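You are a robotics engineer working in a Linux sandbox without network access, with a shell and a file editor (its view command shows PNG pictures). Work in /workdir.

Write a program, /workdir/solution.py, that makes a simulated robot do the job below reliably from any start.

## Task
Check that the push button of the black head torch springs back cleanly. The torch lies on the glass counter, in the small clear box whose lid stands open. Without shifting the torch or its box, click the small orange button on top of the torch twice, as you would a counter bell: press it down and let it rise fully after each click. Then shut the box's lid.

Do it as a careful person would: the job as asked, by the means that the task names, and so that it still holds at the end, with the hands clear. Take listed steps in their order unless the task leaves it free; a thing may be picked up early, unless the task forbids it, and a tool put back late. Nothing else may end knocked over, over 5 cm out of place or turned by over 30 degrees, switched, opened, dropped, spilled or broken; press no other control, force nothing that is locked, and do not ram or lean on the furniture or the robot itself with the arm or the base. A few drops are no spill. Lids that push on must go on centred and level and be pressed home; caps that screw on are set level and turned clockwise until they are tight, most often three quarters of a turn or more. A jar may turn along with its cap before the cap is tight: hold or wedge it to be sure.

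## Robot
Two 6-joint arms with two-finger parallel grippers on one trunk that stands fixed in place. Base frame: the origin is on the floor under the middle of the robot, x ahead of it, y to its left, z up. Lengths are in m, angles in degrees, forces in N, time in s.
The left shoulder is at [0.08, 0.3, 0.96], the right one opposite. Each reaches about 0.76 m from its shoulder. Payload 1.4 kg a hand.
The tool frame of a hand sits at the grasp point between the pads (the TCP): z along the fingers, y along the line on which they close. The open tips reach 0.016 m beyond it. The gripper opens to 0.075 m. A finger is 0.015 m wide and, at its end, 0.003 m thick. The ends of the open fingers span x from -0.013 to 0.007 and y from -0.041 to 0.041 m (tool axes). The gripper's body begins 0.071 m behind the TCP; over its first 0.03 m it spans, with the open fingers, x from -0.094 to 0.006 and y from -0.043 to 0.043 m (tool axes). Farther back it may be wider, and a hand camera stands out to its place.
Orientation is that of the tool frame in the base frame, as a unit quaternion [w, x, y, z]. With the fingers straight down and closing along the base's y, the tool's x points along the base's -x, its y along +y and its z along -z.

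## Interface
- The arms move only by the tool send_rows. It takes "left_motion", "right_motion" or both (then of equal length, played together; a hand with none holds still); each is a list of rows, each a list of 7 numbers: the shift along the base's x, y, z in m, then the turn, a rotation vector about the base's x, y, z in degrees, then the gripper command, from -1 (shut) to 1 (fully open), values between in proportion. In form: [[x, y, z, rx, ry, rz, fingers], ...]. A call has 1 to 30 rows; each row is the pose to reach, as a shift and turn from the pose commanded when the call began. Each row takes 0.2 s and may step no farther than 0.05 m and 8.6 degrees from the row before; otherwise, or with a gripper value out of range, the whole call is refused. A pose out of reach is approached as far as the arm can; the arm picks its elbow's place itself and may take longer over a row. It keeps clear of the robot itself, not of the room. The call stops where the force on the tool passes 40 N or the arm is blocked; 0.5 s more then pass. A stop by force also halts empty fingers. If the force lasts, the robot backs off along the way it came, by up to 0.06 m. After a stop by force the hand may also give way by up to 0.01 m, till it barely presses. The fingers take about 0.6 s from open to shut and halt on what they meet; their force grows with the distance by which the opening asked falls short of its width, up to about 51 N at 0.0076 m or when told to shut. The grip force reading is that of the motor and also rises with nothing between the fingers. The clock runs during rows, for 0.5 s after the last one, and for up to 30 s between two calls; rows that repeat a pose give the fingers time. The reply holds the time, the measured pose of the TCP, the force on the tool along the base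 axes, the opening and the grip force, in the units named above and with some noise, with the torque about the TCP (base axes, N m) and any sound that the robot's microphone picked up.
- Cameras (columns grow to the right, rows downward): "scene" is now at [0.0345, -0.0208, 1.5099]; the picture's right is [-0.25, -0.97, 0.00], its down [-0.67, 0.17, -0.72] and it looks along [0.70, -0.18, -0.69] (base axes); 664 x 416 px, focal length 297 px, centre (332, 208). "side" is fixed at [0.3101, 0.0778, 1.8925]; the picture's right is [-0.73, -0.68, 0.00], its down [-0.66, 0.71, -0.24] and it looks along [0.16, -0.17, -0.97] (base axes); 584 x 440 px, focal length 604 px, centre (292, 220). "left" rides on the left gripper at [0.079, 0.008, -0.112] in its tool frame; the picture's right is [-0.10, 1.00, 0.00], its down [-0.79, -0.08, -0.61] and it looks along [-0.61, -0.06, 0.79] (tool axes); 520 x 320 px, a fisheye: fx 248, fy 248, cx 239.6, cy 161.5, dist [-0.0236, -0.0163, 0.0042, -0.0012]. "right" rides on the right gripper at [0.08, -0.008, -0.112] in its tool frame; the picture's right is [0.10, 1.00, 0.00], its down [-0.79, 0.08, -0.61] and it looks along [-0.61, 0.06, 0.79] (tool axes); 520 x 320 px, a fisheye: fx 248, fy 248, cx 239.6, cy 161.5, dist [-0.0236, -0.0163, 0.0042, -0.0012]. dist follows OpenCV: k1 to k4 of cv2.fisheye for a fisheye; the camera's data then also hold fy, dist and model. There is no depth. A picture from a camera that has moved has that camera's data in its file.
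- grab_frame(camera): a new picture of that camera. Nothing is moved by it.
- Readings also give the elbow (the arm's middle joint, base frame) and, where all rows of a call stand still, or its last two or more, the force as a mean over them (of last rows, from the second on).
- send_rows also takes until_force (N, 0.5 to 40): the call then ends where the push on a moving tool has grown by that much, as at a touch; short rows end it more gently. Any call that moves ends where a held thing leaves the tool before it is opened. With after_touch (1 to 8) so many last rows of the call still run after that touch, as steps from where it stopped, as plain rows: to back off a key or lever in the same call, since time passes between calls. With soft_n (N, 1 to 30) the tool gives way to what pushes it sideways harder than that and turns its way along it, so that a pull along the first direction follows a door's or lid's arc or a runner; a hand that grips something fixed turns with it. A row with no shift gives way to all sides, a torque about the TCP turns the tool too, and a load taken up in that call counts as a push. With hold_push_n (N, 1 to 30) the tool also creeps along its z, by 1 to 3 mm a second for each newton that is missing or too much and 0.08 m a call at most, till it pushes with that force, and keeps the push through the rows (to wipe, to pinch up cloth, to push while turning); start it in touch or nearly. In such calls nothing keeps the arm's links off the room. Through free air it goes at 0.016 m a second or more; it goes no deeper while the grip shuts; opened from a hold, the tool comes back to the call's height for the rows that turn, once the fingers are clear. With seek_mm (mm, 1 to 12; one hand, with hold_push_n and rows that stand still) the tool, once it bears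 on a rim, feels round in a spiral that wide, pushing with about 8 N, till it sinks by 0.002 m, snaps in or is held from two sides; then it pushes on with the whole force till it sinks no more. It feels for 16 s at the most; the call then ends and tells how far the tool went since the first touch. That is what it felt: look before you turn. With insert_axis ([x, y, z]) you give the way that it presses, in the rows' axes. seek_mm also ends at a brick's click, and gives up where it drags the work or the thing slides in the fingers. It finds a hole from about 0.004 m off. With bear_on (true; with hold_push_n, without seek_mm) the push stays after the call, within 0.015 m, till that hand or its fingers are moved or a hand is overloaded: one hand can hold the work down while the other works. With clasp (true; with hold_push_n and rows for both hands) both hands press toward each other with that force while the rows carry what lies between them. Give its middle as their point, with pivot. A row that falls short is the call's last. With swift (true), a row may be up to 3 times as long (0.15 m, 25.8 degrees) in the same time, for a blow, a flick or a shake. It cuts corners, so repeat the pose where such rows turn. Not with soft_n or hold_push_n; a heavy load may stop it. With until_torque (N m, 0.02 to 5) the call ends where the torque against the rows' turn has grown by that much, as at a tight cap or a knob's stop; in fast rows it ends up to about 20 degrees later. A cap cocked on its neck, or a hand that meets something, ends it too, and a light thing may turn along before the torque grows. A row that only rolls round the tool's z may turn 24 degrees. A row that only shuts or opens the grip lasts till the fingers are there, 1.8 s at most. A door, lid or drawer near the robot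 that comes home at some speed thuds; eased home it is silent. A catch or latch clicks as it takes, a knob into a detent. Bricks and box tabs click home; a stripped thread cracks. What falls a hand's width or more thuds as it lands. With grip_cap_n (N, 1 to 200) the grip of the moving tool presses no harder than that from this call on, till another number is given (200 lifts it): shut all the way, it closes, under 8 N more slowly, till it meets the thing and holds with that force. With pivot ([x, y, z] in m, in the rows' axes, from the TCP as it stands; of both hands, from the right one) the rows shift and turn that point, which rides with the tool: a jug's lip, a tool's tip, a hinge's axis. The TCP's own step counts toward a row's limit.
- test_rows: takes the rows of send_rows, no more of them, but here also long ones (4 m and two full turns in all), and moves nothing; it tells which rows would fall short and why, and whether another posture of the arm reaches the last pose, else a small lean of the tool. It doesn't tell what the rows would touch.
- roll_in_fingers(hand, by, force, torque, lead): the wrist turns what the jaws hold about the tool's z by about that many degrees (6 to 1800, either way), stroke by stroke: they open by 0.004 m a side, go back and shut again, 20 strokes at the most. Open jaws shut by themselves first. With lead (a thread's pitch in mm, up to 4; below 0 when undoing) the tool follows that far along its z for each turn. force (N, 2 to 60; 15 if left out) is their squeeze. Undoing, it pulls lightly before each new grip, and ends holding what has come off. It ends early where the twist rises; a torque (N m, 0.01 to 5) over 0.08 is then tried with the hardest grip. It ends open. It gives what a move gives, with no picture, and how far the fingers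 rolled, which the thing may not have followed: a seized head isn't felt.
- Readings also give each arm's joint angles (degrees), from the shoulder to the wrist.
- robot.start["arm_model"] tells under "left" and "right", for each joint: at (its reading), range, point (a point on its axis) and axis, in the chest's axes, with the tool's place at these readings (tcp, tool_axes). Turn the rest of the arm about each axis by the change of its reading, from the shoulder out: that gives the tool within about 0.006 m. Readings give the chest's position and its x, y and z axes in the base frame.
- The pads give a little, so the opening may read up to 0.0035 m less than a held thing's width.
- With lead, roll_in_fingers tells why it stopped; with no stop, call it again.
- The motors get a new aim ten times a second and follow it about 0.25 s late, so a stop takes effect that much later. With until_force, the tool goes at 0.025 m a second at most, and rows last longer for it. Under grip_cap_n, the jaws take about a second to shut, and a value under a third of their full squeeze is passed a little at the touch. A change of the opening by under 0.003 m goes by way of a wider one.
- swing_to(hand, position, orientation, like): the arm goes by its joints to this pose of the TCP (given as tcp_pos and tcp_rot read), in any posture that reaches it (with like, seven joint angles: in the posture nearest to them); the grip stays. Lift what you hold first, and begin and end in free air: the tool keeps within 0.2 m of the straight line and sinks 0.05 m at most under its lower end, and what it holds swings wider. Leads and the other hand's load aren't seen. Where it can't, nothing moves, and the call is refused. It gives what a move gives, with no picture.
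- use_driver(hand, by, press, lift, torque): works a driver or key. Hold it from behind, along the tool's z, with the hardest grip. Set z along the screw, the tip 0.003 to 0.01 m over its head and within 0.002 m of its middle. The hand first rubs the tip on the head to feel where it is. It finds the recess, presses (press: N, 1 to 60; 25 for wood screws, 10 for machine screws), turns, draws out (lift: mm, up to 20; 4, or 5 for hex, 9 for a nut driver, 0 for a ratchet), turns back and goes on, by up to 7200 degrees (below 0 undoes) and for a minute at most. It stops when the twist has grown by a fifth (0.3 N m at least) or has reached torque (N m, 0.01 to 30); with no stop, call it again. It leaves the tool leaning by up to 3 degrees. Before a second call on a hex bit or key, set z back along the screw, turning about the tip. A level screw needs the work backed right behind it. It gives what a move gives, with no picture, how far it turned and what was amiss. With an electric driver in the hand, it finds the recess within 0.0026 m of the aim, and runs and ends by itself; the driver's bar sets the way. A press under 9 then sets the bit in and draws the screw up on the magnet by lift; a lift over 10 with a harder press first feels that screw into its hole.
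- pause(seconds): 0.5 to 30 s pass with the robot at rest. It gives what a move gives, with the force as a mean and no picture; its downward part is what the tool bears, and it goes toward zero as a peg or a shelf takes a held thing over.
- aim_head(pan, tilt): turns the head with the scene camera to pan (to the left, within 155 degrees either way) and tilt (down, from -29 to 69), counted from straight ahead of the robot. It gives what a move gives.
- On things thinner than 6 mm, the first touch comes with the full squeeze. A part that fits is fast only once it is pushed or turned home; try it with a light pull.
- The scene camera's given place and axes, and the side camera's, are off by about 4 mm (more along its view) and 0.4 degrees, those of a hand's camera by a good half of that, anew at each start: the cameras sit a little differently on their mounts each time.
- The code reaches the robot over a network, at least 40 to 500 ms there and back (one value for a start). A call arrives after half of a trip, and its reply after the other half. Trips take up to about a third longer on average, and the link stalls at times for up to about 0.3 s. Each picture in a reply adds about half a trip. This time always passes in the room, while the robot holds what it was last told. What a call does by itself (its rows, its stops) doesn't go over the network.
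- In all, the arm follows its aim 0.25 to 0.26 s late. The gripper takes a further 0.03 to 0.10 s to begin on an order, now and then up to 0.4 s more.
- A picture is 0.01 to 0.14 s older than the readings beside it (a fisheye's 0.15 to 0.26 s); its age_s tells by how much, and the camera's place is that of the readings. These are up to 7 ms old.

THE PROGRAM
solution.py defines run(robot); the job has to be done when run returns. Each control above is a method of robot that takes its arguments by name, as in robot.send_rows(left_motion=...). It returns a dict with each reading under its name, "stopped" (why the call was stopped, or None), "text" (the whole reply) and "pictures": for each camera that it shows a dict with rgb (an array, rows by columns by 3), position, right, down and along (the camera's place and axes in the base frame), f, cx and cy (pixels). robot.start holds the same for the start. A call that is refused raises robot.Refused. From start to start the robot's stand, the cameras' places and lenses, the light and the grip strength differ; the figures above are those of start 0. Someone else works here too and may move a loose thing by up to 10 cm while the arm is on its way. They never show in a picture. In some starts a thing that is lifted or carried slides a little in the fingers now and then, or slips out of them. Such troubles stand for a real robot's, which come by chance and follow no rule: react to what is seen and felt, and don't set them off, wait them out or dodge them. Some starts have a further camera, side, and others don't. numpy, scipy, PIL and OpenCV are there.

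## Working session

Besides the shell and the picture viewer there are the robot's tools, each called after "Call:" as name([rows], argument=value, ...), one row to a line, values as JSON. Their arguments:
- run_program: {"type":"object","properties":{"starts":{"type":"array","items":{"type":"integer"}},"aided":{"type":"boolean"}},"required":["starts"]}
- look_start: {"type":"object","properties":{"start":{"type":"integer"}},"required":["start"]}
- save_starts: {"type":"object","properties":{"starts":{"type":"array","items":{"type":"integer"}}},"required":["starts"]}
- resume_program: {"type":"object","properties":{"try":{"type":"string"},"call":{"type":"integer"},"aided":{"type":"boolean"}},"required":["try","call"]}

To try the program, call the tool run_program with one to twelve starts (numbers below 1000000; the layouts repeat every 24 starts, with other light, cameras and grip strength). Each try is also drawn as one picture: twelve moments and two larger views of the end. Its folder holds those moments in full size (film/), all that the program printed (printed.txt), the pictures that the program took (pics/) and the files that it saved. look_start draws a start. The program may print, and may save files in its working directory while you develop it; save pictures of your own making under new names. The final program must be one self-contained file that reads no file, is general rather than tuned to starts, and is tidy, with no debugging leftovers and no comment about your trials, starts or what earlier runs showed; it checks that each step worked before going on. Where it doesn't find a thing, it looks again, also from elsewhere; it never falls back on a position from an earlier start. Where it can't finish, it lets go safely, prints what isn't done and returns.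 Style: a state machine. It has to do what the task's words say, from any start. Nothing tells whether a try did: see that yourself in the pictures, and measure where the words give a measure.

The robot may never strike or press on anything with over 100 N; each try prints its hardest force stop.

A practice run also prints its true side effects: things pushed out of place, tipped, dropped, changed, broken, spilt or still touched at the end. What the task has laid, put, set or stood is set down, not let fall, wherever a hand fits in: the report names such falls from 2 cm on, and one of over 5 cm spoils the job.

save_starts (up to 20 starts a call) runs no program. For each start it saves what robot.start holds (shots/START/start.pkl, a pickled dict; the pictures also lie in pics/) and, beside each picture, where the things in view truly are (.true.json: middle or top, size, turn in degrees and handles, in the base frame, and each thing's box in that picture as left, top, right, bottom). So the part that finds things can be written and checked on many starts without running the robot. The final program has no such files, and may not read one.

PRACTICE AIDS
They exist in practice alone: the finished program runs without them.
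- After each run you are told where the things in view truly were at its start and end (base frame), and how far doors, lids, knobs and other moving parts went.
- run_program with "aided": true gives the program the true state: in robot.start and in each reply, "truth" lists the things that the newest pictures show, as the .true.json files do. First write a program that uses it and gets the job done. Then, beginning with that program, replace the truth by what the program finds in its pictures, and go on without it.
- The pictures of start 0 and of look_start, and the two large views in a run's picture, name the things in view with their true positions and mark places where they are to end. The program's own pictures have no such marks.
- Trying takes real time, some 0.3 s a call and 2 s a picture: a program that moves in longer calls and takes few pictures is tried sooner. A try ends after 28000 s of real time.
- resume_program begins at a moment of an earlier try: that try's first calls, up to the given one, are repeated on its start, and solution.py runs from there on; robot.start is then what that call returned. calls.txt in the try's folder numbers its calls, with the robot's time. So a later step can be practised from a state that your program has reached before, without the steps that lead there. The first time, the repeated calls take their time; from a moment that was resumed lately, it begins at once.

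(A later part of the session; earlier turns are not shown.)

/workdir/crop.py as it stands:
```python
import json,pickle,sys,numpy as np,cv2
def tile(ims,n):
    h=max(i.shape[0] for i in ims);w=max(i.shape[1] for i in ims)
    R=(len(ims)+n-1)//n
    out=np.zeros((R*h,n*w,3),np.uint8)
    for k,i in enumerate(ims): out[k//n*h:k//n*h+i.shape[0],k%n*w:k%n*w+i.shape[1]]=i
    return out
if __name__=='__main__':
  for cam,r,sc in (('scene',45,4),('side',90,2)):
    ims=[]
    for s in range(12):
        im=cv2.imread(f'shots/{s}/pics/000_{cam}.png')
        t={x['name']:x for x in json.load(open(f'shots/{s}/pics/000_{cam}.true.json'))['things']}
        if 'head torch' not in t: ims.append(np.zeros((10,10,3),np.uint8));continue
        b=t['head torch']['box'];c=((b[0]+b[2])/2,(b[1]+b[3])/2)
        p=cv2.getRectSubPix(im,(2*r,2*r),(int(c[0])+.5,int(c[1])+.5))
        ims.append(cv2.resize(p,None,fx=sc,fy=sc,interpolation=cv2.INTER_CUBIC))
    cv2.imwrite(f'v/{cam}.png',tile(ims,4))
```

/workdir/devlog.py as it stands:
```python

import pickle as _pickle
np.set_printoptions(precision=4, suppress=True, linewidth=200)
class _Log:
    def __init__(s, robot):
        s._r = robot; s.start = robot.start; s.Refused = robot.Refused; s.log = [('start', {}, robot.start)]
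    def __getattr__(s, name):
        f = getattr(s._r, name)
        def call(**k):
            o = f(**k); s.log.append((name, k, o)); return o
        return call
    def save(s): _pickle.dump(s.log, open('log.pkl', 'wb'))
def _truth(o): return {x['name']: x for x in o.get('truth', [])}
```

```bash
cd /workdir; ls; cat build.sh; wc -l src/*; cat src/1_base* src/4_arm*
```

```text
__pycache__
build.sh
crop.py
devlog.py
devwrap.py
exp1.py
exp10.py
exp2.py
exp3.py
exp4.py
exp5.py
exp6.py
exp7.py
exp8.py
exp9.py
final.py
fing.py
fit.py
ident.py
kin.py
lamp.py
lib_dev.py
mont.py
ov.py
pics
plan3.py
plan5.py
plan6.py
reach.py
runs
shape.json
shots
solution.py
src
start0
summ.py
t_hand.py
t_scene.py
tq.py
v
cat src/1_base.py src/2_torch.py src/3_lid.py src/4_arm.py src/5_job.py > final.py
if [ "$1" = dev ]; then cat final.py devlog.py devwrap.py > solution.py; else cp final.py solution.py; fi
python3 -m py_compile solution.py
  124 src/1_base.py
  166 src/2_torch.py
   33 src/3_lid.py
  204 src/4_arm.py
  220 src/5_job.py
  747 total
"""Click the head torch's button twice, then shut the lid of its box.

The left hand finds the torch with its own camera, lines its shut fingertips up
over the button and presses straight down. The right hand then pushes the lid
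along its arc until the catch takes.
"""
from dataclasses import dataclass

import cv2
import numpy as np
from scipy.ndimage import gaussian_filter, map_coordinates, maximum_filter
from scipy.optimize import least_squares
from scipy.spatial.transform import Rotation

UP = np.array([0.0, 0.0, 1.0])
COUNTER_HEIGHT = 0.90           # first guess only; the hand camera measures it

# Torch frame: origin on top of the button, x along the barrel to the lamp.
BUTTON_HEIGHT = 0.041           # over the counter
BUTTON_RADIUS = 0.00385
BARREL_Z = -0.0181
TORCH_NOD = 1.2                 # degrees by which it rests lamp down
HINGE = np.array([0.007, -0.049, 0.005])
LID_OPEN = 105                  # degrees
LID_DEPTH = 0.014

# Tool frame: the shut fingers end in a chisel edge along x.
TIP = np.array([0.0, 0.0, 0.016])
TIP_HALF_THICKNESS = 0.0018
FINGER_FACE_X = 0.0065          # the face that the hand camera sees
FINGER_PROFILE = ((-0.050, -0.012, 0.016), (0.0225, 0.0069, TIP_HALF_THICKNESS))


class Trouble(Exception):
    """A step cannot be finished."""


# ---------------------------------------------------------------- geometry

def turn(axis, degrees):
    return Rotation.from_euler(axis, degrees, degrees=True).as_matrix()


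def from_rotvec(degrees):
    return Rotation.from_rotvec(degrees, degrees=True).as_matrix()


def to_rotvec(matrix):
    return Rotation.from_matrix(matrix).as_rotvec(degrees=True)


def bearing(vector):
    return float(np.degrees(np.arctan2(vector[1], vector[0])))


def hand_axes(heading, lean, roll):
    """Tool axes with the fingers leaning from straight down toward heading."""
    return turn("z", heading) @ turn("y", 180 - lean) @ turn("z", roll)


class View:
    """One picture with its camera model."""

    def __init__(self, picture):
        self.rgb = np.asarray(picture["rgb"], np.float32)
        self.position = np.array(picture["position"], float)
        self.axes = np.array([picture[k] for k in ("right", "down", "along")], float)
        self.focal = np.array([picture["f"], picture.get("fy", picture["f"])])
        self.centre = np.array([picture["cx"], picture["cy"]])
        self.fisheye = picture.get("dist") if picture.get("model") == "fisheye" else None
        self.grey = gaussian_filter(self.rgb.mean(axis=2), 0.6)
        self.warmth = gaussian_filter(self.rgb[..., 0] - self.rgb[..., 2], 0.6)
        self.hidden = np.zeros(self.grey.shape, np.uint8)

    def _stretch(self, angle):
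        return 1 + sum(k * angle ** (2 * i + 2) for i, k in enumerate(self.fisheye))

    def project(self, points):
        local = (np.asarray(points) - self.position) @ self.axes.T
        across, depth = local[..., :2], local[..., 2:]
        if self.fisheye is None:
            return self.centre + self.focal * across / np.maximum(depth, 1e-6)
        radius = np.maximum(np.linalg.norm(across, axis=-1, keepdims=True), 1e-9)
        angle = np.arctan2(radius, depth)
        return self.centre + self.focal * across / radius * angle * self._stretch(angle)

    def ray(self, pixel):
        across = (np.asarray(pixel, float) - self.centre) / self.focal
        radius = max(np.linalg.norm(across), 1e-9)
        angle = np.arctan(radius)
        if self.fisheye is not None:
            for _ in range(8):
                angle = radius / self._stretch(angle)
        return np.append(across / radius * np.sin(angle), np.cos(angle)) @ self.axes

    def shows(self, pixels):
        height, width = self.grey.shape
        inside = np.all((pixels > 2) & (pixels < (width - 3, height - 3)), axis=-1)
        return inside & (sample(self.hidden, pixels, order=0) == 0)


def sample(image, pixels, order=1):
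    return map_coordinates(image, [pixels[..., 1], pixels[..., 0]], order=order, mode="nearest")


def find_edges(image, pixels, normals, reach):
    """Offset along each normal to the nearest strong rise, and its steepness."""
    offsets = np.arange(-reach - 1, reach + 1.01, 0.25)
    lines = pixels[:, None] + offsets[None, :, None] * normals[:, None]
    sideways = (normals[:, ::-1] * (-1, 1))[:, None]
    values = np.mean([sample(image, lines + k * sideways) for k in (-0.7, 0, 0.7)], axis=0)
    slopes, offsets = (values[:, 8:] - values[:, :-8]) / 2, offsets[4:-4]
    best = np.argmax(slopes * np.exp(-0.5 * (offsets / reach) ** 2), axis=1)
    peaks = slopes[np.arange(len(pixels)), best]
    weights = np.clip(slopes - 0.6 * peaks[:, None], 0, None)
    weights *= np.abs(offsets[None] - offsets[best, None]) < 1.3
    found = (weights * offsets).sum(axis=1) / np.maximum(weights.sum(axis=1), 1e-9)
    return found, peaks * ((best > 0) & (best < len(offsets) - 1))


def robust(errors, scale):
    return np.sign(errors) * scale * np.sqrt(np.log1p((errors / scale) ** 2))


# ---------------------------------------------------------------- the arms

JOINTS = [0, 1, 3, 4, 5, 6]     # the third of the seven listed joints is a dummy
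SWIVEL, SHOULDER, ELBOW, WRIST_PITCH, WRIST_YAW, WRIST_ROLL = range(6)
JOINT_STIFFNESS = np.array([80.0, 80.0, 80.0, 18.0, 18.0, 18.0])    # N m / rad
SHOULDER_FRICTION = 0.7         # degrees by which the aim must lead for it to move
OVER_LID = 0.135                # height over the button at which a hand clears the open lid


class Arm:
    """One arm: its kinematics, its latest readings and its moves."""

    def __init__(self, robot, side):
        model = robot.start["arm_model"][side]
        chest = np.array(robot.start["chest position"])
        self.robot, self.side, self.reading = robot, side, robot.start
        self.model_joints = np.array(model["at"])[JOINTS]
        self.limits = np.array(model["range"])[JOINTS]
        self.pivots = np.array(model["point"])[JOINTS] + chest
        self.hinges = np.array(model["axis"])[JOINTS]
        self.hinges /= np.linalg.norm(self.hinges, axis=1, keepdims=True)
        self.model_tool = Pose(np.array(model["tcp"]) + chest, np.array(model["tool_axes"]).T)
        self.camera = View(robot.start["pictures"][side])
        self.camera_axes = self.camera.axes @ self.tool.axes
        self.camera_place = (self.camera.position - self.tool.origin) @ self.tool.axes
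        self.camera_shift = np.zeros(3)
        self.pictures = []
        self.aim = self.joints
        self.home = None
        self.heard_click = False

    @property
    def joints(self):
        return np.array(self.reading[self.side + "_joint angles"])[JOINTS]

    @property
    def tool(self):
        w, x, y, z = self.reading[self.side + "_tcp_rot"]
        return Pose(np.array(self.reading[self.side + "_tcp_pos"]),
                    Rotation.from_quat([x, y, z, w]).as_matrix())

    @property
    def tip(self):
        return self.tool.place(TIP)

    def forward(self, joints):
        """The tool's pose at these joint angles, and the Jacobian of its tip (per radian)."""
        link, pivots, hinges = Pose(np.zeros(3), np.eye(3)), [], []
        for pivot, hinge, angle in zip(self.pivots, self.hinges, joints - self.model_joints):
            pivots.append(link.place(pivot))
            hinges.append(link.axes @ hinge)
            swing = from_rotvec(hinge * angle)
            link = Pose(link.place(pivot - swing @ pivot), link.axes @ swing)
        tool = Pose(link.place(self.model_tool.origin), link.axes @ self.model_tool.axes)
        return tool, np.hstack([np.cross(hinges, tool.place(TIP) - pivots), hinges]).T

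    def inverse(self, tip, axes):
        """The joint angles that bring the fingertips nearest to this pose."""
        joints = self.model_joints.copy()
        weight = np.array([1, 1, 1, 0.2, 0.2, 0.2])
        for _ in range(40):
            tool, jacobian = self.forward(joints)
            error = np.append(tip - tool.place(TIP), np.radians(to_rotvec(axes @ tool.axes.T))) * weight
            if np.linalg.norm(error) < 1e-5:
                break
            jacobian = jacobian * weight[:, None]
            step = jacobian.T @ np.linalg.solve(jacobian @ jacobian.T + 1e-5 * np.eye(6), error)
            joints += np.degrees(step) * min(1, 0.3 / np.abs(step).max())
        return joints

    def reaches(self, tip, axes):
        """Whether this fingertip pose leaves the joints room to spare."""
        joints = self.inverse(tip, axes)
        return (np.linalg.norm(self.forward(joints)[0].place(TIP) - tip) < 1e-3 and joints[ELBOW] > 35
                and np.all((joints > self.limits[:, 0] + 4) & (joints < self.limits[:, 1] - 4)))

    def follow(self, path, pace=0.025, rest=2):
        """Lead the joints through these aims, at pace metres a row, with the fingers shut."""
        aims = [self.aim]
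        for aim in path:
            before, after = self.forward(aims[-1])[0], self.forward(aim)[0]
            rows = np.ceil(max(np.linalg.norm(after.origin - before.origin) / pace,
                               np.linalg.norm(to_rotvec(after.axes @ before.axes.T)) / 6,
                               np.abs(aim - aims[-1]).max() / 6, 1))
            aims += list(np.linspace(aims[-1], aim, int(rows) + 1)[1:])
        aims += [aims[-1]] * rest
        for first in range(1, len(aims), 30):
            start, batch = self.forward(self.aim)[0], aims[first:first + 30]
            rows = [[*(pose.origin - start.origin).tolist(),
                     *to_rotvec(pose.axes @ start.axes.T).tolist(), -1.0]
                    for pose, _ in map(self.forward, batch)]
            self.reading = self.robot.send_rows(**{self.side + "_motion": rows})
            self.heard_click |= "click" in str(self.reading.get("heard"))
            self.aim = batch[-1]
            lag = np.linalg.norm(self.forward(self.aim)[0].place(TIP) - self.tip)
            if self.reading["stopped"] or lag > 0.06:
                self.aim = self.joints
                raise Trouble(f"the {self.side} hand was held up: {self.reading['stopped'] or 'it lags'}")

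    def posture(self, tips, heading, least_lean):
        """The most upright hand axes that reach all these places, the camera toward the robot."""
        for lean in range(least_lean, 66, 3):
            axes = hand_axes(heading, lean, -90 if self.side == "left" else 90)
            if all(self.reaches(tip, axes) for tip in tips):
                return axes
        raise Trouble(f"the box is out of the {self.side} hand's reach")

    def go(self, tips, axes, pace=0.025, rest=2):
        """Lead the fingertips through these places."""
        self.follow([self.inverse(tip, axes) for tip in tips], pace, rest)

    def sinking(self):
        """Metres by which the fingertips sink for a radian of each joint."""
        return -self.forward(self.joints)[1][2]

    def shoulder_aim(self, height):
        """An aim that raises the fingertips by this much from the shoulder alone."""
        aim = self.aim.copy()
        aim[SHOULDER] = (self.joints[SHOULDER] - np.degrees(height / self.sinking()[SHOULDER])
                         - np.sign(height) * SHOULDER_FRICTION)
        return aim

    def rise(self, level):
        """Lift the fingertips to this height, if they are lower."""
        if self.tip[2] < level - 0.01:
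            self.follow([self.shoulder_aim(level - self.tip[2])])

    def leave_rest(self):
        """Lift the hand straight up over the counter's level, the first time it is needed."""
        if self.home is None:
            heights = np.arange(0, COUNTER_HEIGHT + 0.1 - self.tip[2], 0.03)
            self.go([self.tip + UP * height for height in heights], self.tool.axes, pace=0.035)
            self.home = self.aim

    def withdraw(self):
        """Lift the hand over the open lid's height and take it back to the robot's side."""
        if self.home is not None and not np.allclose(self.aim, self.home):
            self.rise(COUNTER_HEIGHT + BUTTON_HEIGHT + OVER_LID)
            self.follow([self.home], pace=0.035)

    def creep(self, offset):
        """Shift the fingertips finely from the wrist, feeding it until friction lets it go."""
        wrist = [WRIST_PITCH, WRIST_YAW]
        goal = self.tip + offset
        for _ in range(8):
            levers = np.radians(self.forward(self.joints)[1][:2, wrist])
            wanted = np.linalg.solve(levers, (goal - self.tip)[:2])
            due = np.abs(wanted) * np.linalg.norm(levers, axis=0) > 0.0006
            if not due.any():
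                break
            aim = self.aim.copy()
            aim[wrist] += due * np.sign(wanted) * np.maximum(np.abs(wanted), 0.25)
            self.follow([aim], pace=0.005, rest=1)

    def look(self):
        """A new picture of the hand camera, with the fingers masked out."""
        view = View(self.robot.grab_frame(camera=self.side)["pictures"][self.side])
        self.pictures.append(view.grey)
        points, normals = self.finger_outline()
        margin = self.camera_view(points) + normals * 4
        cv2.fillConvexPoly(view.hidden, cv2.convexHull(margin.astype(np.int32)), 1)
        view.hidden[int(margin[:, 1].max()):] = 1
        return view

    def camera_view(self, points):
        """Pixels of tool-frame points in this hand's camera."""
        local = (points - self.camera_place - self.camera_shift) @ self.camera_axes.T
        return self.camera.project(self.camera.position + local @ self.camera.axes)

    def finger_outline(self):
        """Tool-frame points on the outline of the shut fingers, and their normals in the picture."""
        z = np.linspace(-0.048, 0.014, 32)
        side = np.c_[np.full_like(z, FINGER_FACE_X), np.interp(z, *FINGER_PROFILE), z]
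        end = np.array([(FINGER_FACE_X, y, TIP[2]) for y in np.linspace(0.0006, -0.0006, 6)])
        pieces = (side, end, side[::-1] * (1, -1, 1))
        along = np.vstack([np.gradient(self.camera_view(piece), axis=0) for piece in pieces])
        return np.vstack(pieces), along[:, ::-1] * (-1, 1) / np.linalg.norm(along, axis=1, keepdims=True)

    def calibrate(self):
        """Find how the camera sits on its mount from the fingers' outline; False if unclear."""
        blend = np.mean(self.pictures, axis=0)
        for reach in (8, 4, 2, 2):
            points, normals = self.finger_outline()
            pixels = self.camera_view(points)
            offsets, steepness = find_edges(blend, pixels, normals, reach)
            found, weights = pixels + offsets[:, None] * normals, np.clip((steepness - 2) / 8, 0, 1)

            def errors(move):
                return ((self.camera_view(points - move * 1e-3) - found) * normals).sum(axis=1)

            move = least_squares(
                lambda move: np.append(weights * robust(errors(move), reach / 4),
                                       0.1 * (move + self.camera_shift * 1e3)),
                np.zeros(3), method="lm").x
            fits = (np.abs(errors(move)) < 0.8) & (weights > 0.3)
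            self.camera_shift = self.camera_shift + move * 1e-3
        return fits.mean() > 0.7

    def tool_in(self, view):
        """The tool's pose where this picture's camera places it."""
        axes = view.axes.T @ self.camera_axes
        return Pose(view.position - axes @ (self.camera_place + self.camera_shift), axes)
```

```bash
cd /workdir; cat src/5_job*; cat devlog.py devwrap.py
```

```text
# ---------------------------------------------------------------- the job

CLICKS = 2
HOVER = 0.011                   # gap over the button at which the fingertips are lined up
PRESS_STEP, PRESS_MOST = 0.7, 6.0   # N
PUSH_RADIUS = 0.07              # how far out from the hinge the lid is pushed
HEAD_AIMS = ((0, 48), (-25, 42), (25, 42), (0, 60))     # pan, tilt
MOST_SETBACKS = 8


class Job:
    """The state machine: each state is a method that returns the next one, or None at the end."""

    def __init__(self, robot):
        self.robot = robot
        self.left, self.right = Arm(robot, "left"), Arm(robot, "right")
        self.camera = "scene"       # the overview camera that last showed the torch
        self.overview = None        # the torch as that camera places it
        self.torch = None           # the torch as the working arm's readings place it
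        self.sighting = None        # the torch as that arm's camera places it
        self.edge = None            # the fingertips' lower edge in the torch's frame
        self.glow = None
        self.dark_glow = None
        self.lit = False
        self.clicks = 0
        self.latched = False
        self.lid_shut = False
        self.setbacks = 0

    def run(self):
        state = self.survey
        while state is not None:
            try:
                state = state()
            except (Trouble, self.robot.Refused) as trouble:
                print(f"{state.__name__}: {trouble}")
                self.setbacks += 1
                state = self.survey if self.setbacks < MOST_SETBACKS else None
        self.finish()

    def finish(self):
        """Take the hands clear and tell what is left undone."""
        for arm in (self.left, self.right):
            try:
                arm.withdraw()
            except (Trouble, self.robot.Refused) as trouble:
                print(f"Not done: the {arm.side} hand is not clear ({trouble}).")
        if self.clicks != CLICKS:
            print(f"Not done: the button was clicked {self.clicks} times, not {CLICKS}.")
        if not self.lid_shut:
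            print("Not done: the lid is not shut.")
        elif self.clicks == CLICKS:
            print("Done: the button was clicked twice and the lid is shut.")

    def setback(self, reason, state):
        """Count a step that did not work, and go on with this state."""
        self.setbacks += 1
        print(reason)
        return state if self.setbacks < MOST_SETBACKS else None

    def overview_picture(self):
        return View(self.robot.grab_frame(camera=self.camera)["pictures"][self.camera])

    def overview_pictures(self):
        """Pictures of the counter from one outlook after another."""
        yield self.overview_picture()
        self.camera = "scene"
        for pan, tilt in HEAD_AIMS:
            self.robot.aim_head(pan=pan, tilt=tilt)
            yield self.overview_picture()
        if "side" in self.robot.start["pictures"]:
            self.camera = "side"
            yield self.overview_picture()

    def sight(self, arm):
        """Measure with its own camera where a hand stands over the torch."""
        view = arm.look()
        self.sighting = find_torch(view, self.sighting)
        if self.sighting is None:
            raise Trouble(f"the {arm.side} hand's camera does not show the torch")
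        tool = arm.tool_in(view)
        lower = -np.sign(tool.axes[2, 1]) * np.array([0, TIP_HALF_THICKNESS, 0])
        self.edge = (tool.place(TIP + lower) - self.sighting.origin) @ self.sighting.axes
        level = turn("z", self.sighting.yaw)
        self.torch = Pose(arm.tip - level @ self.edge, level)
        self.glow = lamp_glow(view, self.sighting)

    def survey(self):
        """With the hands out of the way, find the torch on the counter."""
        self.left.withdraw()
        self.right.withdraw()
        self.overview = next(filter(None, map(find_torch, self.overview_pictures())), None)
        if self.overview is None:
            raise Trouble("no camera shows the torch")
        self.torch, self.sighting = self.overview, None
        return self.approach if self.clicks < CLICKS else self.reach_lid

    def approach(self):
        """Bring the left hand down over the button in stages, looking after each."""
        arm = self.left
        arm.leave_rest()
        for height, leeway in ((OVER_LID - 0.01, 0.04), (0.06, 0.02), (0.025, 0.012)):
            tip = self.torch.place(UP * height)
            # At these headings the camera stays clear of the lid, the fingers of the back plate.
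            heading = self.torch.yaw + np.clip(bearing((tip - arm.pivots[SWIVEL]) @ self.torch.axes), -50, -30)
            arm.go([tip], arm.posture([tip], heading, 20), pace=0.025 if height > 0.05 else 0.012)
            self.sight(arm)
            if np.linalg.norm(self.edge[:2]) > leeway:
                arm.rise(self.torch.origin[2] + OVER_LID)
                return self.setback("The torch is not where it was seen before.", self.approach)
        if not arm.calibrate():
            raise Trouble("the left fingers do not show clearly")
        self.sight(arm)
        return self.line_up

    def line_up(self):
        """Centre the fingertips a little over the button."""
        arm = self.left
        for _ in range(8):
            off_centre = np.linalg.norm(self.edge[:2])
            if off_centre > 0.015:
                raise Trouble("the torch has moved")
            if not 0.005 < self.edge[2] < 0.018:
                arm.follow([arm.shoulder_aim(HOVER - self.edge[2])], pace=0.008)
            elif off_centre > 0.0012:
                arm.creep(-self.torch.axes @ self.edge)
            else:
                return self.press
            self.sight(arm)
        raise Trouble("the fingertips do not settle over the button")

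    def press(self):
        """Lower the hand from the shoulder, then add force in small steps until the button clicks."""
        arm = self.left
        if self.dark_glow is None:
            self.dark_glow = self.glow
        arm.heard_click = False
        hover = arm.joints
        aim = hover.copy()
        aim[SHOULDER] = arm.shoulder_aim(-self.edge[2])[SHOULDER]
        step = np.degrees(arm.sinking() * PRESS_STEP / JOINT_STIFFNESS)
        for _ in np.arange(0, PRESS_MOST, PRESS_STEP):
            arm.follow([aim], pace=0.005, rest=1)
            gap = arm.tip[2] - self.torch.origin[2]
            if arm.heard_click or gap < -0.006:
                break
            # Once the tips bear, the other joints must share the load, or they give and drag the torch.
            aim = aim + step * (1 if gap < 0 else np.eye(6)[SHOULDER])
        lifted = arm.shoulder_aim(HOVER + 0.004)
        hover[SHOULDER] = lifted[SHOULDER]
        arm.follow([lifted, lifted, lifted, hover], pace=0.04)
        return self.check_click

    def check_click(self):
        """Count the click by its sound or by the lamp's change, with the finger clear of the button."""
        arm = self.left
        self.clicks += arm.heard_click
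        self.sight(arm)
        if self.edge[2] < 0.003:
            arm.follow([arm.shoulder_aim(HOVER)])
            self.sight(arm)
        was_lit, self.lit = self.lit, self.glow > 1.25 * self.dark_glow
        if not arm.heard_click:
            if self.lit == was_lit:
                return self.setback("The button did not click.", self.line_up)
            self.clicks += 1
        return self.line_up if self.clicks < CLICKS else self.survey

    def lid_path(self, angles, above):
        return [self.torch.place(on_lid(angle, (0, PUSH_RADIUS, above))) for angle in angles]

    def behind_lid(self):
        return self.torch.place((HINGE[0], -0.14, OVER_LID))

    def pushing_axes(self):
        """Hand axes that lean away from the open lid, so that only the fingertips touch it."""
        tips = [self.torch.place(UP * OVER_LID), self.behind_lid(), *self.lid_path((LID_OPEN, 50, 0), 0)]
        return self.right.posture(tips, self.torch.yaw + 45, 50)

    def reach_lid(self):
        """Sight the torch from the right hand, and make sure from behind the lid that it is still there."""
        arm, axes = self.right, self.pushing_axes()
        arm.leave_rest()
        arm.go([self.behind_lid() + UP * 0.01, self.torch.place(UP * (OVER_LID + 0.01))], axes)
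        self.sight(arm)
        arm.go([self.behind_lid()], axes)
        now = find_torch(self.overview_picture(), self.overview)
        if now is None or np.linalg.norm(now.origin - self.overview.origin) > 0.008:
            raise Trouble("the box is no longer seen in its place")
        return self.push_lid

    def push_lid(self):
        """Lead the lid along its arc, then ease it down until its catch clicks."""
        arm, axes = self.right, self.pushing_axes()
        arm.heard_click = False
        arm.go([self.behind_lid(), *self.lid_path([LID_OPEN], LID_DEPTH + 0.03)], axes, pace=0.02, rest=0)
        arc = self.lid_path(np.linspace(LID_OPEN, 14, 14), LID_DEPTH)
        arm.go(self.lid_path([LID_OPEN], LID_DEPTH + 0.015) + arc, axes, pace=0.009, rest=1)
        shut = self.lid_path([0], LID_DEPTH)[0]
        for height in np.arange(0.012, -0.031, -0.005):
            if arm.heard_click:
                break
            arm.go([shut + UP * height], axes, pace=0.003, rest=1)
        self.latched |= arm.heard_click
        arm.withdraw()
        return self.check_lid

    def check_lid(self):
        """The catch must have clicked, and the lid's card must be seen lying level."""
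        angle = lid_angle(self.overview_picture(), self.overview)
        if angle is None:
            raise Trouble("the lid is not seen over the box")
        if angle > 8 or not self.latched:
            return self.setback("The lid has not latched.", self.push_lid)
        self.lid_shut = True
        return None


def run(robot):
    Job(robot).run()

import pickle as _pickle
np.set_printoptions(precision=4, suppress=True, linewidth=200)
class _Log:
    def __init__(s, robot):
        s._r = robot; s.start = robot.start; s.Refused = robot.Refused; s.log = [('start', {}, robot.start)]
    def __getattr__(s, name):
        f = getattr(s._r, name)
        def call(**k):
            o = f(**k); s.log.append((name, k, o)); return o
        return call
    def save(s): _pickle.dump(s.log, open('log.pkl', 'wb'))
def _truth(o): return {x['name']: x for x in o.get('truth', [])}

_real_run = run
_sight = Job.sight
def _sight2(self, arm):
    try: _sight(self, arm)
    finally:
        t = _truth(self.robot.log[-1][2])
        if self.sighting: print('  sight', arm.side, 'm%.2f' % self.sighting.match, 'edge', (self.edge*1e3).round(1), 'torch', (self.torch.origin*1e3).round(1), 'yaw%.1f' % self.torch.yaw, 'glow%.2f' % self.glow, (arm.camera_shift*1e3).round(1), t.get('head torch', {}).get('centre', ''))
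Job.sight = _sight2
_follow = Arm.follow
def _follow2(self, path, pace=0.025, rest=2):
    _follow(self, path, pace, rest)
    t = _truth(self.reading)
    print('      move', len(self.robot.log)-1, self.side[0], 't%.1f' % self.reading['clock'], (self.tip*1e3).round(1), (self.aim-self.joints).round(1), self.reading.get('heard', ''), t.get('torch button', {}).get('now', ''), t.get('head torch', {}).get('centre', ''), t.get('torch box lid', {}).get('now', ''))
Arm.follow = _follow2
_lid_angle = lid_angle
def lid_angle(v, t):
    a = _lid_angle(v, t); print('  lid angle', a); return a
def _named(name):
    f = getattr(Job, name)
    def g(self):
        print(name.upper()); return f(self)
    g.__name__ = name; setattr(Job, name, g)
for _n in 'survey approach line_up press check_click reach_lid push_lid check_lid'.split(): _named(_n)
def run(robot):
    r = _Log(robot)
    try: _real_run(r)
    finally:
        r.save()
```

```bash
cd /workdir; cat src/2_torch* src/3_lid*; cat exp9.py; cat lamp.py; ls runs
```

```text
# ---------------------------------------------------------------- seeing the torch

def torch_parts():
    """The torch as convex point clouds: back plate, barrel, lamp, button."""
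    angles = np.linspace(0, 2 * np.pi, 48, endpoint=False)
    cos, sin, one = np.cos(angles), np.sin(angles), np.ones(48)

    def rings(*sections):
        return np.vstack([np.c_[x * one, r * cos, BARREL_Z + r * sin] for x, r in sections])

    steps, rounding = (-1, -0.4, 0.4, 1), 0.0037
    outward = np.array([(x, y, z) for x in steps for y in steps for z in steps])
    outward /= np.linalg.norm(outward, axis=1, keepdims=True)
    core = np.array([0.006, 0.025, 0.0189]) - rounding
    plate = (-0.01895, 0, BARREL_Z) + np.sign(outward) * core + outward * rounding
    barrel = rings((-0.0129, 0.0145), (0.0133, 0.0145))
    lamp = rings((0.0133, 0.0145), (0.0293, 0.0185), (0.0379, 0.0183))
    button = np.vstack([np.c_[BUTTON_RADIUS * cos, BUTTON_RADIUS * sin, z * one]
                        for z in (0, -0.003)])
    return [part @ turn("y", TORCH_NOD).T for part in (plate, barrel, lamp, button)]


TORCH_PARTS = torch_parts()


@dataclass
class Pose:
    """Where a thing is seen, and how well its model matches the picture."""
    origin: np.ndarray
    axes: np.ndarray
    match: float = 0.0

    def place(self, points):
        return np.asarray(points) @ self.axes.T + self.origin

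    def varied(self, change):
        """Turned by change[:3] degrees and shifted by change[3:] millimetres."""
        return Pose(self.origin + change[3:] * 1e-3, from_rotvec(change[:3]) @ self.axes)

    @property
    def yaw(self):
        return bearing(self.axes[:, 0])


def torch_outline(view, pose):
    """Model points on the torch's outline, their normals, and which are the button's."""
    hulls = []
    for part in TORCH_PARTS:
        pixels = view.project(pose.place(part))
        order = cv2.convexHull(pixels.astype(np.float32), returnPoints=False).ravel()
        corners = pixels[order]
        sides = np.roll(corners, -1, axis=0) - corners
        lengths = np.maximum(np.linalg.norm(sides, axis=1), 1e-9)
        hulls.append((part[order], corners, lengths, sides[:, ::-1] * (1, -1) / lengths[:, None]))
    pieces = []
    for index, (points, _, lengths, normals) in enumerate(hulls):
        is_button = index == len(hulls) - 1
        run = np.append(0, np.cumsum(lengths))
        marks = np.linspace(0, run[-1], 40 if is_button else 90, endpoint=False)
        side = np.searchsorted(run, marks, side="right") - 1
        share = ((marks - run[side]) / lengths[side])[:, None]
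        spots = points[side] * (1 - share) + np.roll(points, -1, axis=0)[side] * share
        pixels = view.project(pose.place(spots))
        keep = view.shows(pixels)
        if is_button:
            keep &= spots[:, 2] > -0.002
        else:
            for other, (_, corners, _, walls) in enumerate(hulls):
                if other != index:
                    keep &= ((pixels[:, None] - corners) * walls).sum(axis=2).max(axis=1) > 1
        pieces.append((spots[keep], normals[side][keep], np.full(keep.sum(), is_button)))
    return [np.concatenate(column) for column in zip(*pieces)]


def torch_edges(view, pose, reach):
    """The outline, with the edge pixels found near it and their weights."""
    points, normals, on_button = torch_outline(view, pose)
    pixels = view.project(pose.place(points))
    body = find_edges(view.grey, pixels, normals, reach)
    button = find_edges(-view.warmth, pixels, normals, min(reach, 3))
    offsets, steepness = np.where(on_button, button, body)
    weights = np.clip((steepness - 2) / 6, 0, 1)
    return points, normals, on_button, pixels + offsets[:, None] * normals, weights


def fit_torch(view, guess):
    """Pull the model's outline onto the picture's edges."""
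    size = view.focal[0] * 0.05 / np.linalg.norm(guess.origin - view.position)
    # The head camera is well calibrated but far; a hand camera is near but askew.
    slack = np.array([5, 5, 20, 50, 50, 30] if view.fisheye is not None else [0.1, 0.1, 20, 50, 50, 1])
    change = np.zeros(6)
    for reach in np.maximum(size * np.array([0.08, 0.05, 0.035, 0.02, 0.02]), 1.5):
        points, normals, on_button, found, weights = torch_edges(view, guess.varied(change), reach)
        if len(points) < 60:
            return Pose(guess.origin, guess.axes)
        if reach > 0.03 * size:
            weights = weights * (points[:, 2] > BARREL_Z - 0.006)   # the box's rim crosses lower down

        def errors(trial):
            return ((view.project(guess.varied(trial).place(points)) - found) * normals).sum(axis=1)

        change = least_squares(
            lambda trial: np.append(weights * robust(errors(trial), reach / 5), 0.5 * trial / slack),
            change, method="lm").x
    pose = guess.varied(change)
    pose.match = float(np.mean(((np.abs(errors(change)) < 0.6) & (weights > 0.3))[~on_button]))
    return pose


def orange_spots(view):
    """Places on the buttons' level at which a small orange spot has a dark surround."""
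    red, green, blue = np.moveaxis(view.rgb, 2, 0)
    orange = gaussian_filter(np.clip(np.minimum(red - green, 3 * (green - blue) + 10), 0, None), 1.0)
    peaks = (orange == maximum_filter(orange, 9)) & (orange > 12) & (view.hidden == 0)
    circle = np.array([(np.cos(a), np.sin(a)) for a in np.arange(24) * np.pi / 12])
    spots = []
    for pixel in np.argwhere(peaks)[:, ::-1]:
        ray = view.ray(pixel)
        distance = (COUNTER_HEIGHT + BUTTON_HEIGHT - view.position[2]) / min(ray[2], -1e-6)
        if not 0.08 < distance < 1.2:
            continue
        radius = view.focal[0] * BUTTON_RADIUS / distance
        ring = pixel + circle * (2 * radius + 1.5)
        peak = orange[pixel[1], pixel[0]]
        if np.percentile(sample(orange, ring), 80) > 0.35 * peak:
            continue
        patch = pixel + np.mgrid[-12:13, -12:13].reshape(2, -1).T
        weights = np.clip(sample(orange, patch) - peak / 2, 0, None)
        weights *= np.linalg.norm(patch - pixel, axis=1) < 2 * radius + 1
        ray = view.ray(weights @ patch / weights.sum())
        darkness = np.percentile(sample(view.grey, ring), 40)
        spots.append((peak / (darkness + 10), view.position + ray * distance))
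    return [place for _, place in sorted(spots, key=lambda spot: -spot[0])[:4]]


def outline_contrast(view, pose):
    """How much brighter the picture is just outside the outline than inside."""
    points, normals, on_button = torch_outline(view, pose)
    if len(points) < 60:
        return -1.0
    pixels = view.project(pose.place(points))[~on_button]
    step = normals[~on_button] * view.focal[0] * 0.004 / np.linalg.norm(pose.origin - view.position)
    outside, inside = sample(view.grey, pixels + step), sample(view.grey, pixels - step)
    return float(np.mean((outside - inside) / (outside + inside + 10)))


def find_torch(view, expected=None):
    """The torch's pose in this picture, or None."""
    if expected is not None:
        pose = fit_torch(view, expected)
        if pose.match > 0.8:
            return pose
    fits = [] if expected is None else [pose]
    scales = (0.93, 1.0, 1.07) if view.fisheye is not None else (1.0,)
    for spot in orange_spots(view):
        guesses = [Pose(view.position + (spot - view.position) * scale, turn("z", yaw))
                   for yaw in range(0, 360, 10) for scale in scales]
        guesses.sort(key=lambda guess: -outline_contrast(view, guess))
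        fits += [fit_torch(view, guess) for guess in guesses[:3]]
        if max(fit.match for fit in fits) > 0.8:
            break
    best = max(fits, key=lambda fit: fit.match, default=None)
    least = 0.65 if view.fisheye is not None else 0.5
    return best if best is not None and best.match > least else None


# ---------------------------------------------------------------- seeing the lamp and the lid

def lamp_glow(view, torch):
    """Brightness of the box wall where the beam falls, against the whole picture's."""
    wall = np.array([(0.053, y, z) for y in np.linspace(-0.014, 0.014, 15)
                     for z in np.linspace(-0.03, -0.004, 14)])
    pixels = view.project(torch.place(wall))
    return float(np.percentile(sample(view.grey, pixels), 92) / np.median(view.grey))


def on_lid(angle, points):
    """Torch-frame places of lid points given as (along the hinge, out from it, above the rim)."""
    return HINGE + np.asarray(points) @ turn("x", angle).T


def lid_angle(view, torch):
    """How far the lid stands open, by the red card on it; None if no such card lies over the box."""
    corners = np.array([(-0.026, 0.007), (0.039, 0.007), (0.039, 0.093), (-0.026, 0.093)])
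    ends = np.roll(corners, -1, axis=0)
    border = np.linspace(corners, ends, 14)[1:-1]
    outward = (ends - corners)[:, ::-1] * (1, -1)
    outward /= np.linalg.norm(outward, axis=1, keepdims=True)

    def contrast(angle):
        inside, outside = (
            sample(view.warmth, view.project(torch.place(on_lid(angle, np.insert(
                border + outward * step, 2, LID_DEPTH, axis=2))))) for step in (-0.004, 0.004))
        return np.mean(inside - outside)

    angle = max(range(0, 62, 2), key=contrast)
    return angle if contrast(angle) > 25 else None


def run(robot):
    r=_Log(robot)
    try: _go(r)
    finally: r.save()
def _go(r):
    t=_truth(r.start); c=np.array(t['head torch']['centre']); b0=np.array([c[0]-.006,c[1],.941])
    torch=find_torch(View(r.start['pictures']['scene'])); print('head',torch.origin-b0,torch.yaw,torch.match)
    a=Arm(r,'left')
    if a.tool.origin[2]<1: a.shift(UP*(1.0-a.tool.origin[2]),pace=.04)
    b=torch.origin
    head=bearing(b-a.pivots[0])
    def axes(tip):
        for lean in range(10,70,5):
            if a.reaches(tip,hand_axes(head,lean,-90)): break
        print('heading',head,'lean',lean)
        return hand_axes(head,lean,-90)
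    def see(tag,exp=None):
        v=a.look(); ok=a.calibrate() if len(a.pictures)<3 else 0; p=find_torch(v,exp); tool=a.tool_in(v)
        if p is None: print(tag,'none'); return None,None
        low=np.sign(tool.axes[:,1]@p.axes[:,2])
        edge=(tool.place(TIP-np.array([0,low*TIP_HALF_THICKNESS,0]))-p.origin)@p.axes
        t=_truth(r.log[-1][2])
        print(tag,'m%.2f'%p.match,'seen',((p.origin-b0)*1e3).round(1),to_rotvec(p.axes).round(1),'edge',(edge*1e3).round(2),t.get('head torch',{}).get('centre'))
        return p,edge
    a.follow([a.inverse(b+UP*.125,axes(b+UP*.125))]); p,e=see('far')
    b=a.tip-turn('z',p.yaw)@e
    R=axes(b+UP*.06)
    a.follow([a.inverse(b+UP*.06,R)]); p,e=see('mid')
    a.shift(turn('z',p.yaw)@(UP*.028-e),pace=.015); p,e=see('near',p)
    a.shift(turn('z',p.yaw)@(UP*.012-e),pace=.008); p,e=see('hover',p)
    for F in (2,3,4,5,3,5):
        for i in range(4):
            if np.linalg.norm(e[:2])<.0012: break
            n=len(r.log); a.creep(-turn('z',p.yaw)@e); print('calls',len(r.log)-n); p,e=see('   al%d'%i,p)
        J=a.forward(a.joints)[1]; lever=-J[2,SHOULDER]
        touch=a.aim.copy(); touch[SHOULDER]=a.joints[SHOULDER]+np.degrees(e[2]/lever)+.6
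        press=touch+np.degrees(-J[2]*F/JOINT_STIFFNESS)
        hover=a.aim.copy(); hover[SHOULDER]=touch[SHOULDER]-1.2-np.degrees(.012/lever)
        print('TAP',F,'err',(a.aim-a.joints).round(2))
        a.follow([touch],pace=.006,rest=1); p,e=see('   touch',p); print('      ',a.reading.get('heard'),(a.tip*1e3).round(1),(a.aim-a.joints).round(2))
        a.follow([press],pace=.006,rest=1); p,e=see('   press',p); print('      ',a.reading.get('heard'),(a.tip*1e3).round(1),(a.aim-a.joints).round(2))
        a.follow([touch,hover],pace=.006)
        print('    heard',a.reading.get('heard'),a.reading['clock'])
        p,e=see('   after',p)
    a.shift(UP*.05)
import pickle,sys
exec(open('src/1_base.py').read()+open('src/2_torch.py').read()+open('src/4_arm.py').read())
from crop import tile
class Fake:
    def grab_frame(s,camera): return s.o
tiles=[]
for run in sys.argv[2:]:
  log=pickle.load(open(run+'/log.pkl','rb'));r=Fake();r.start=log[0][2];a=Arm(r,'left');heard='';t=0;j=0
  for i,(n,k,o) in enumerate(log):
    if o.get('heard'): heard+=o['heard']
    t=o.get('clock',t)
    if n=='grab_frame' and k['camera']=='left':
        j+=1
        if j<4 or ('010' in run and not 56<i<64 and i<92): continue
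        im=o['pictures']['left']['rgb'][100:180,180:280,::-1].copy();im=cv2.resize(im,None,fx=1.3,fy=1.3)
        cv2.putText(im,'%s %d %.0fs'%(run[-2:],i,t),(2,10),0,.35,(0,255,255),1);cv2.putText(im,heard,(2,100),0,.45,(0,255,0),1);heard='';tiles.append(im)
cv2.imwrite(sys.argv[1],tile(tiles,10))
003_start0
004_start0
005_start0
006_start0
007_start0
008_start13
008_start9
009_start0
010_start0
011_start1
011_start2
011_start9
012_start1
012_start9
013_start1
013_start9
014_start1
```

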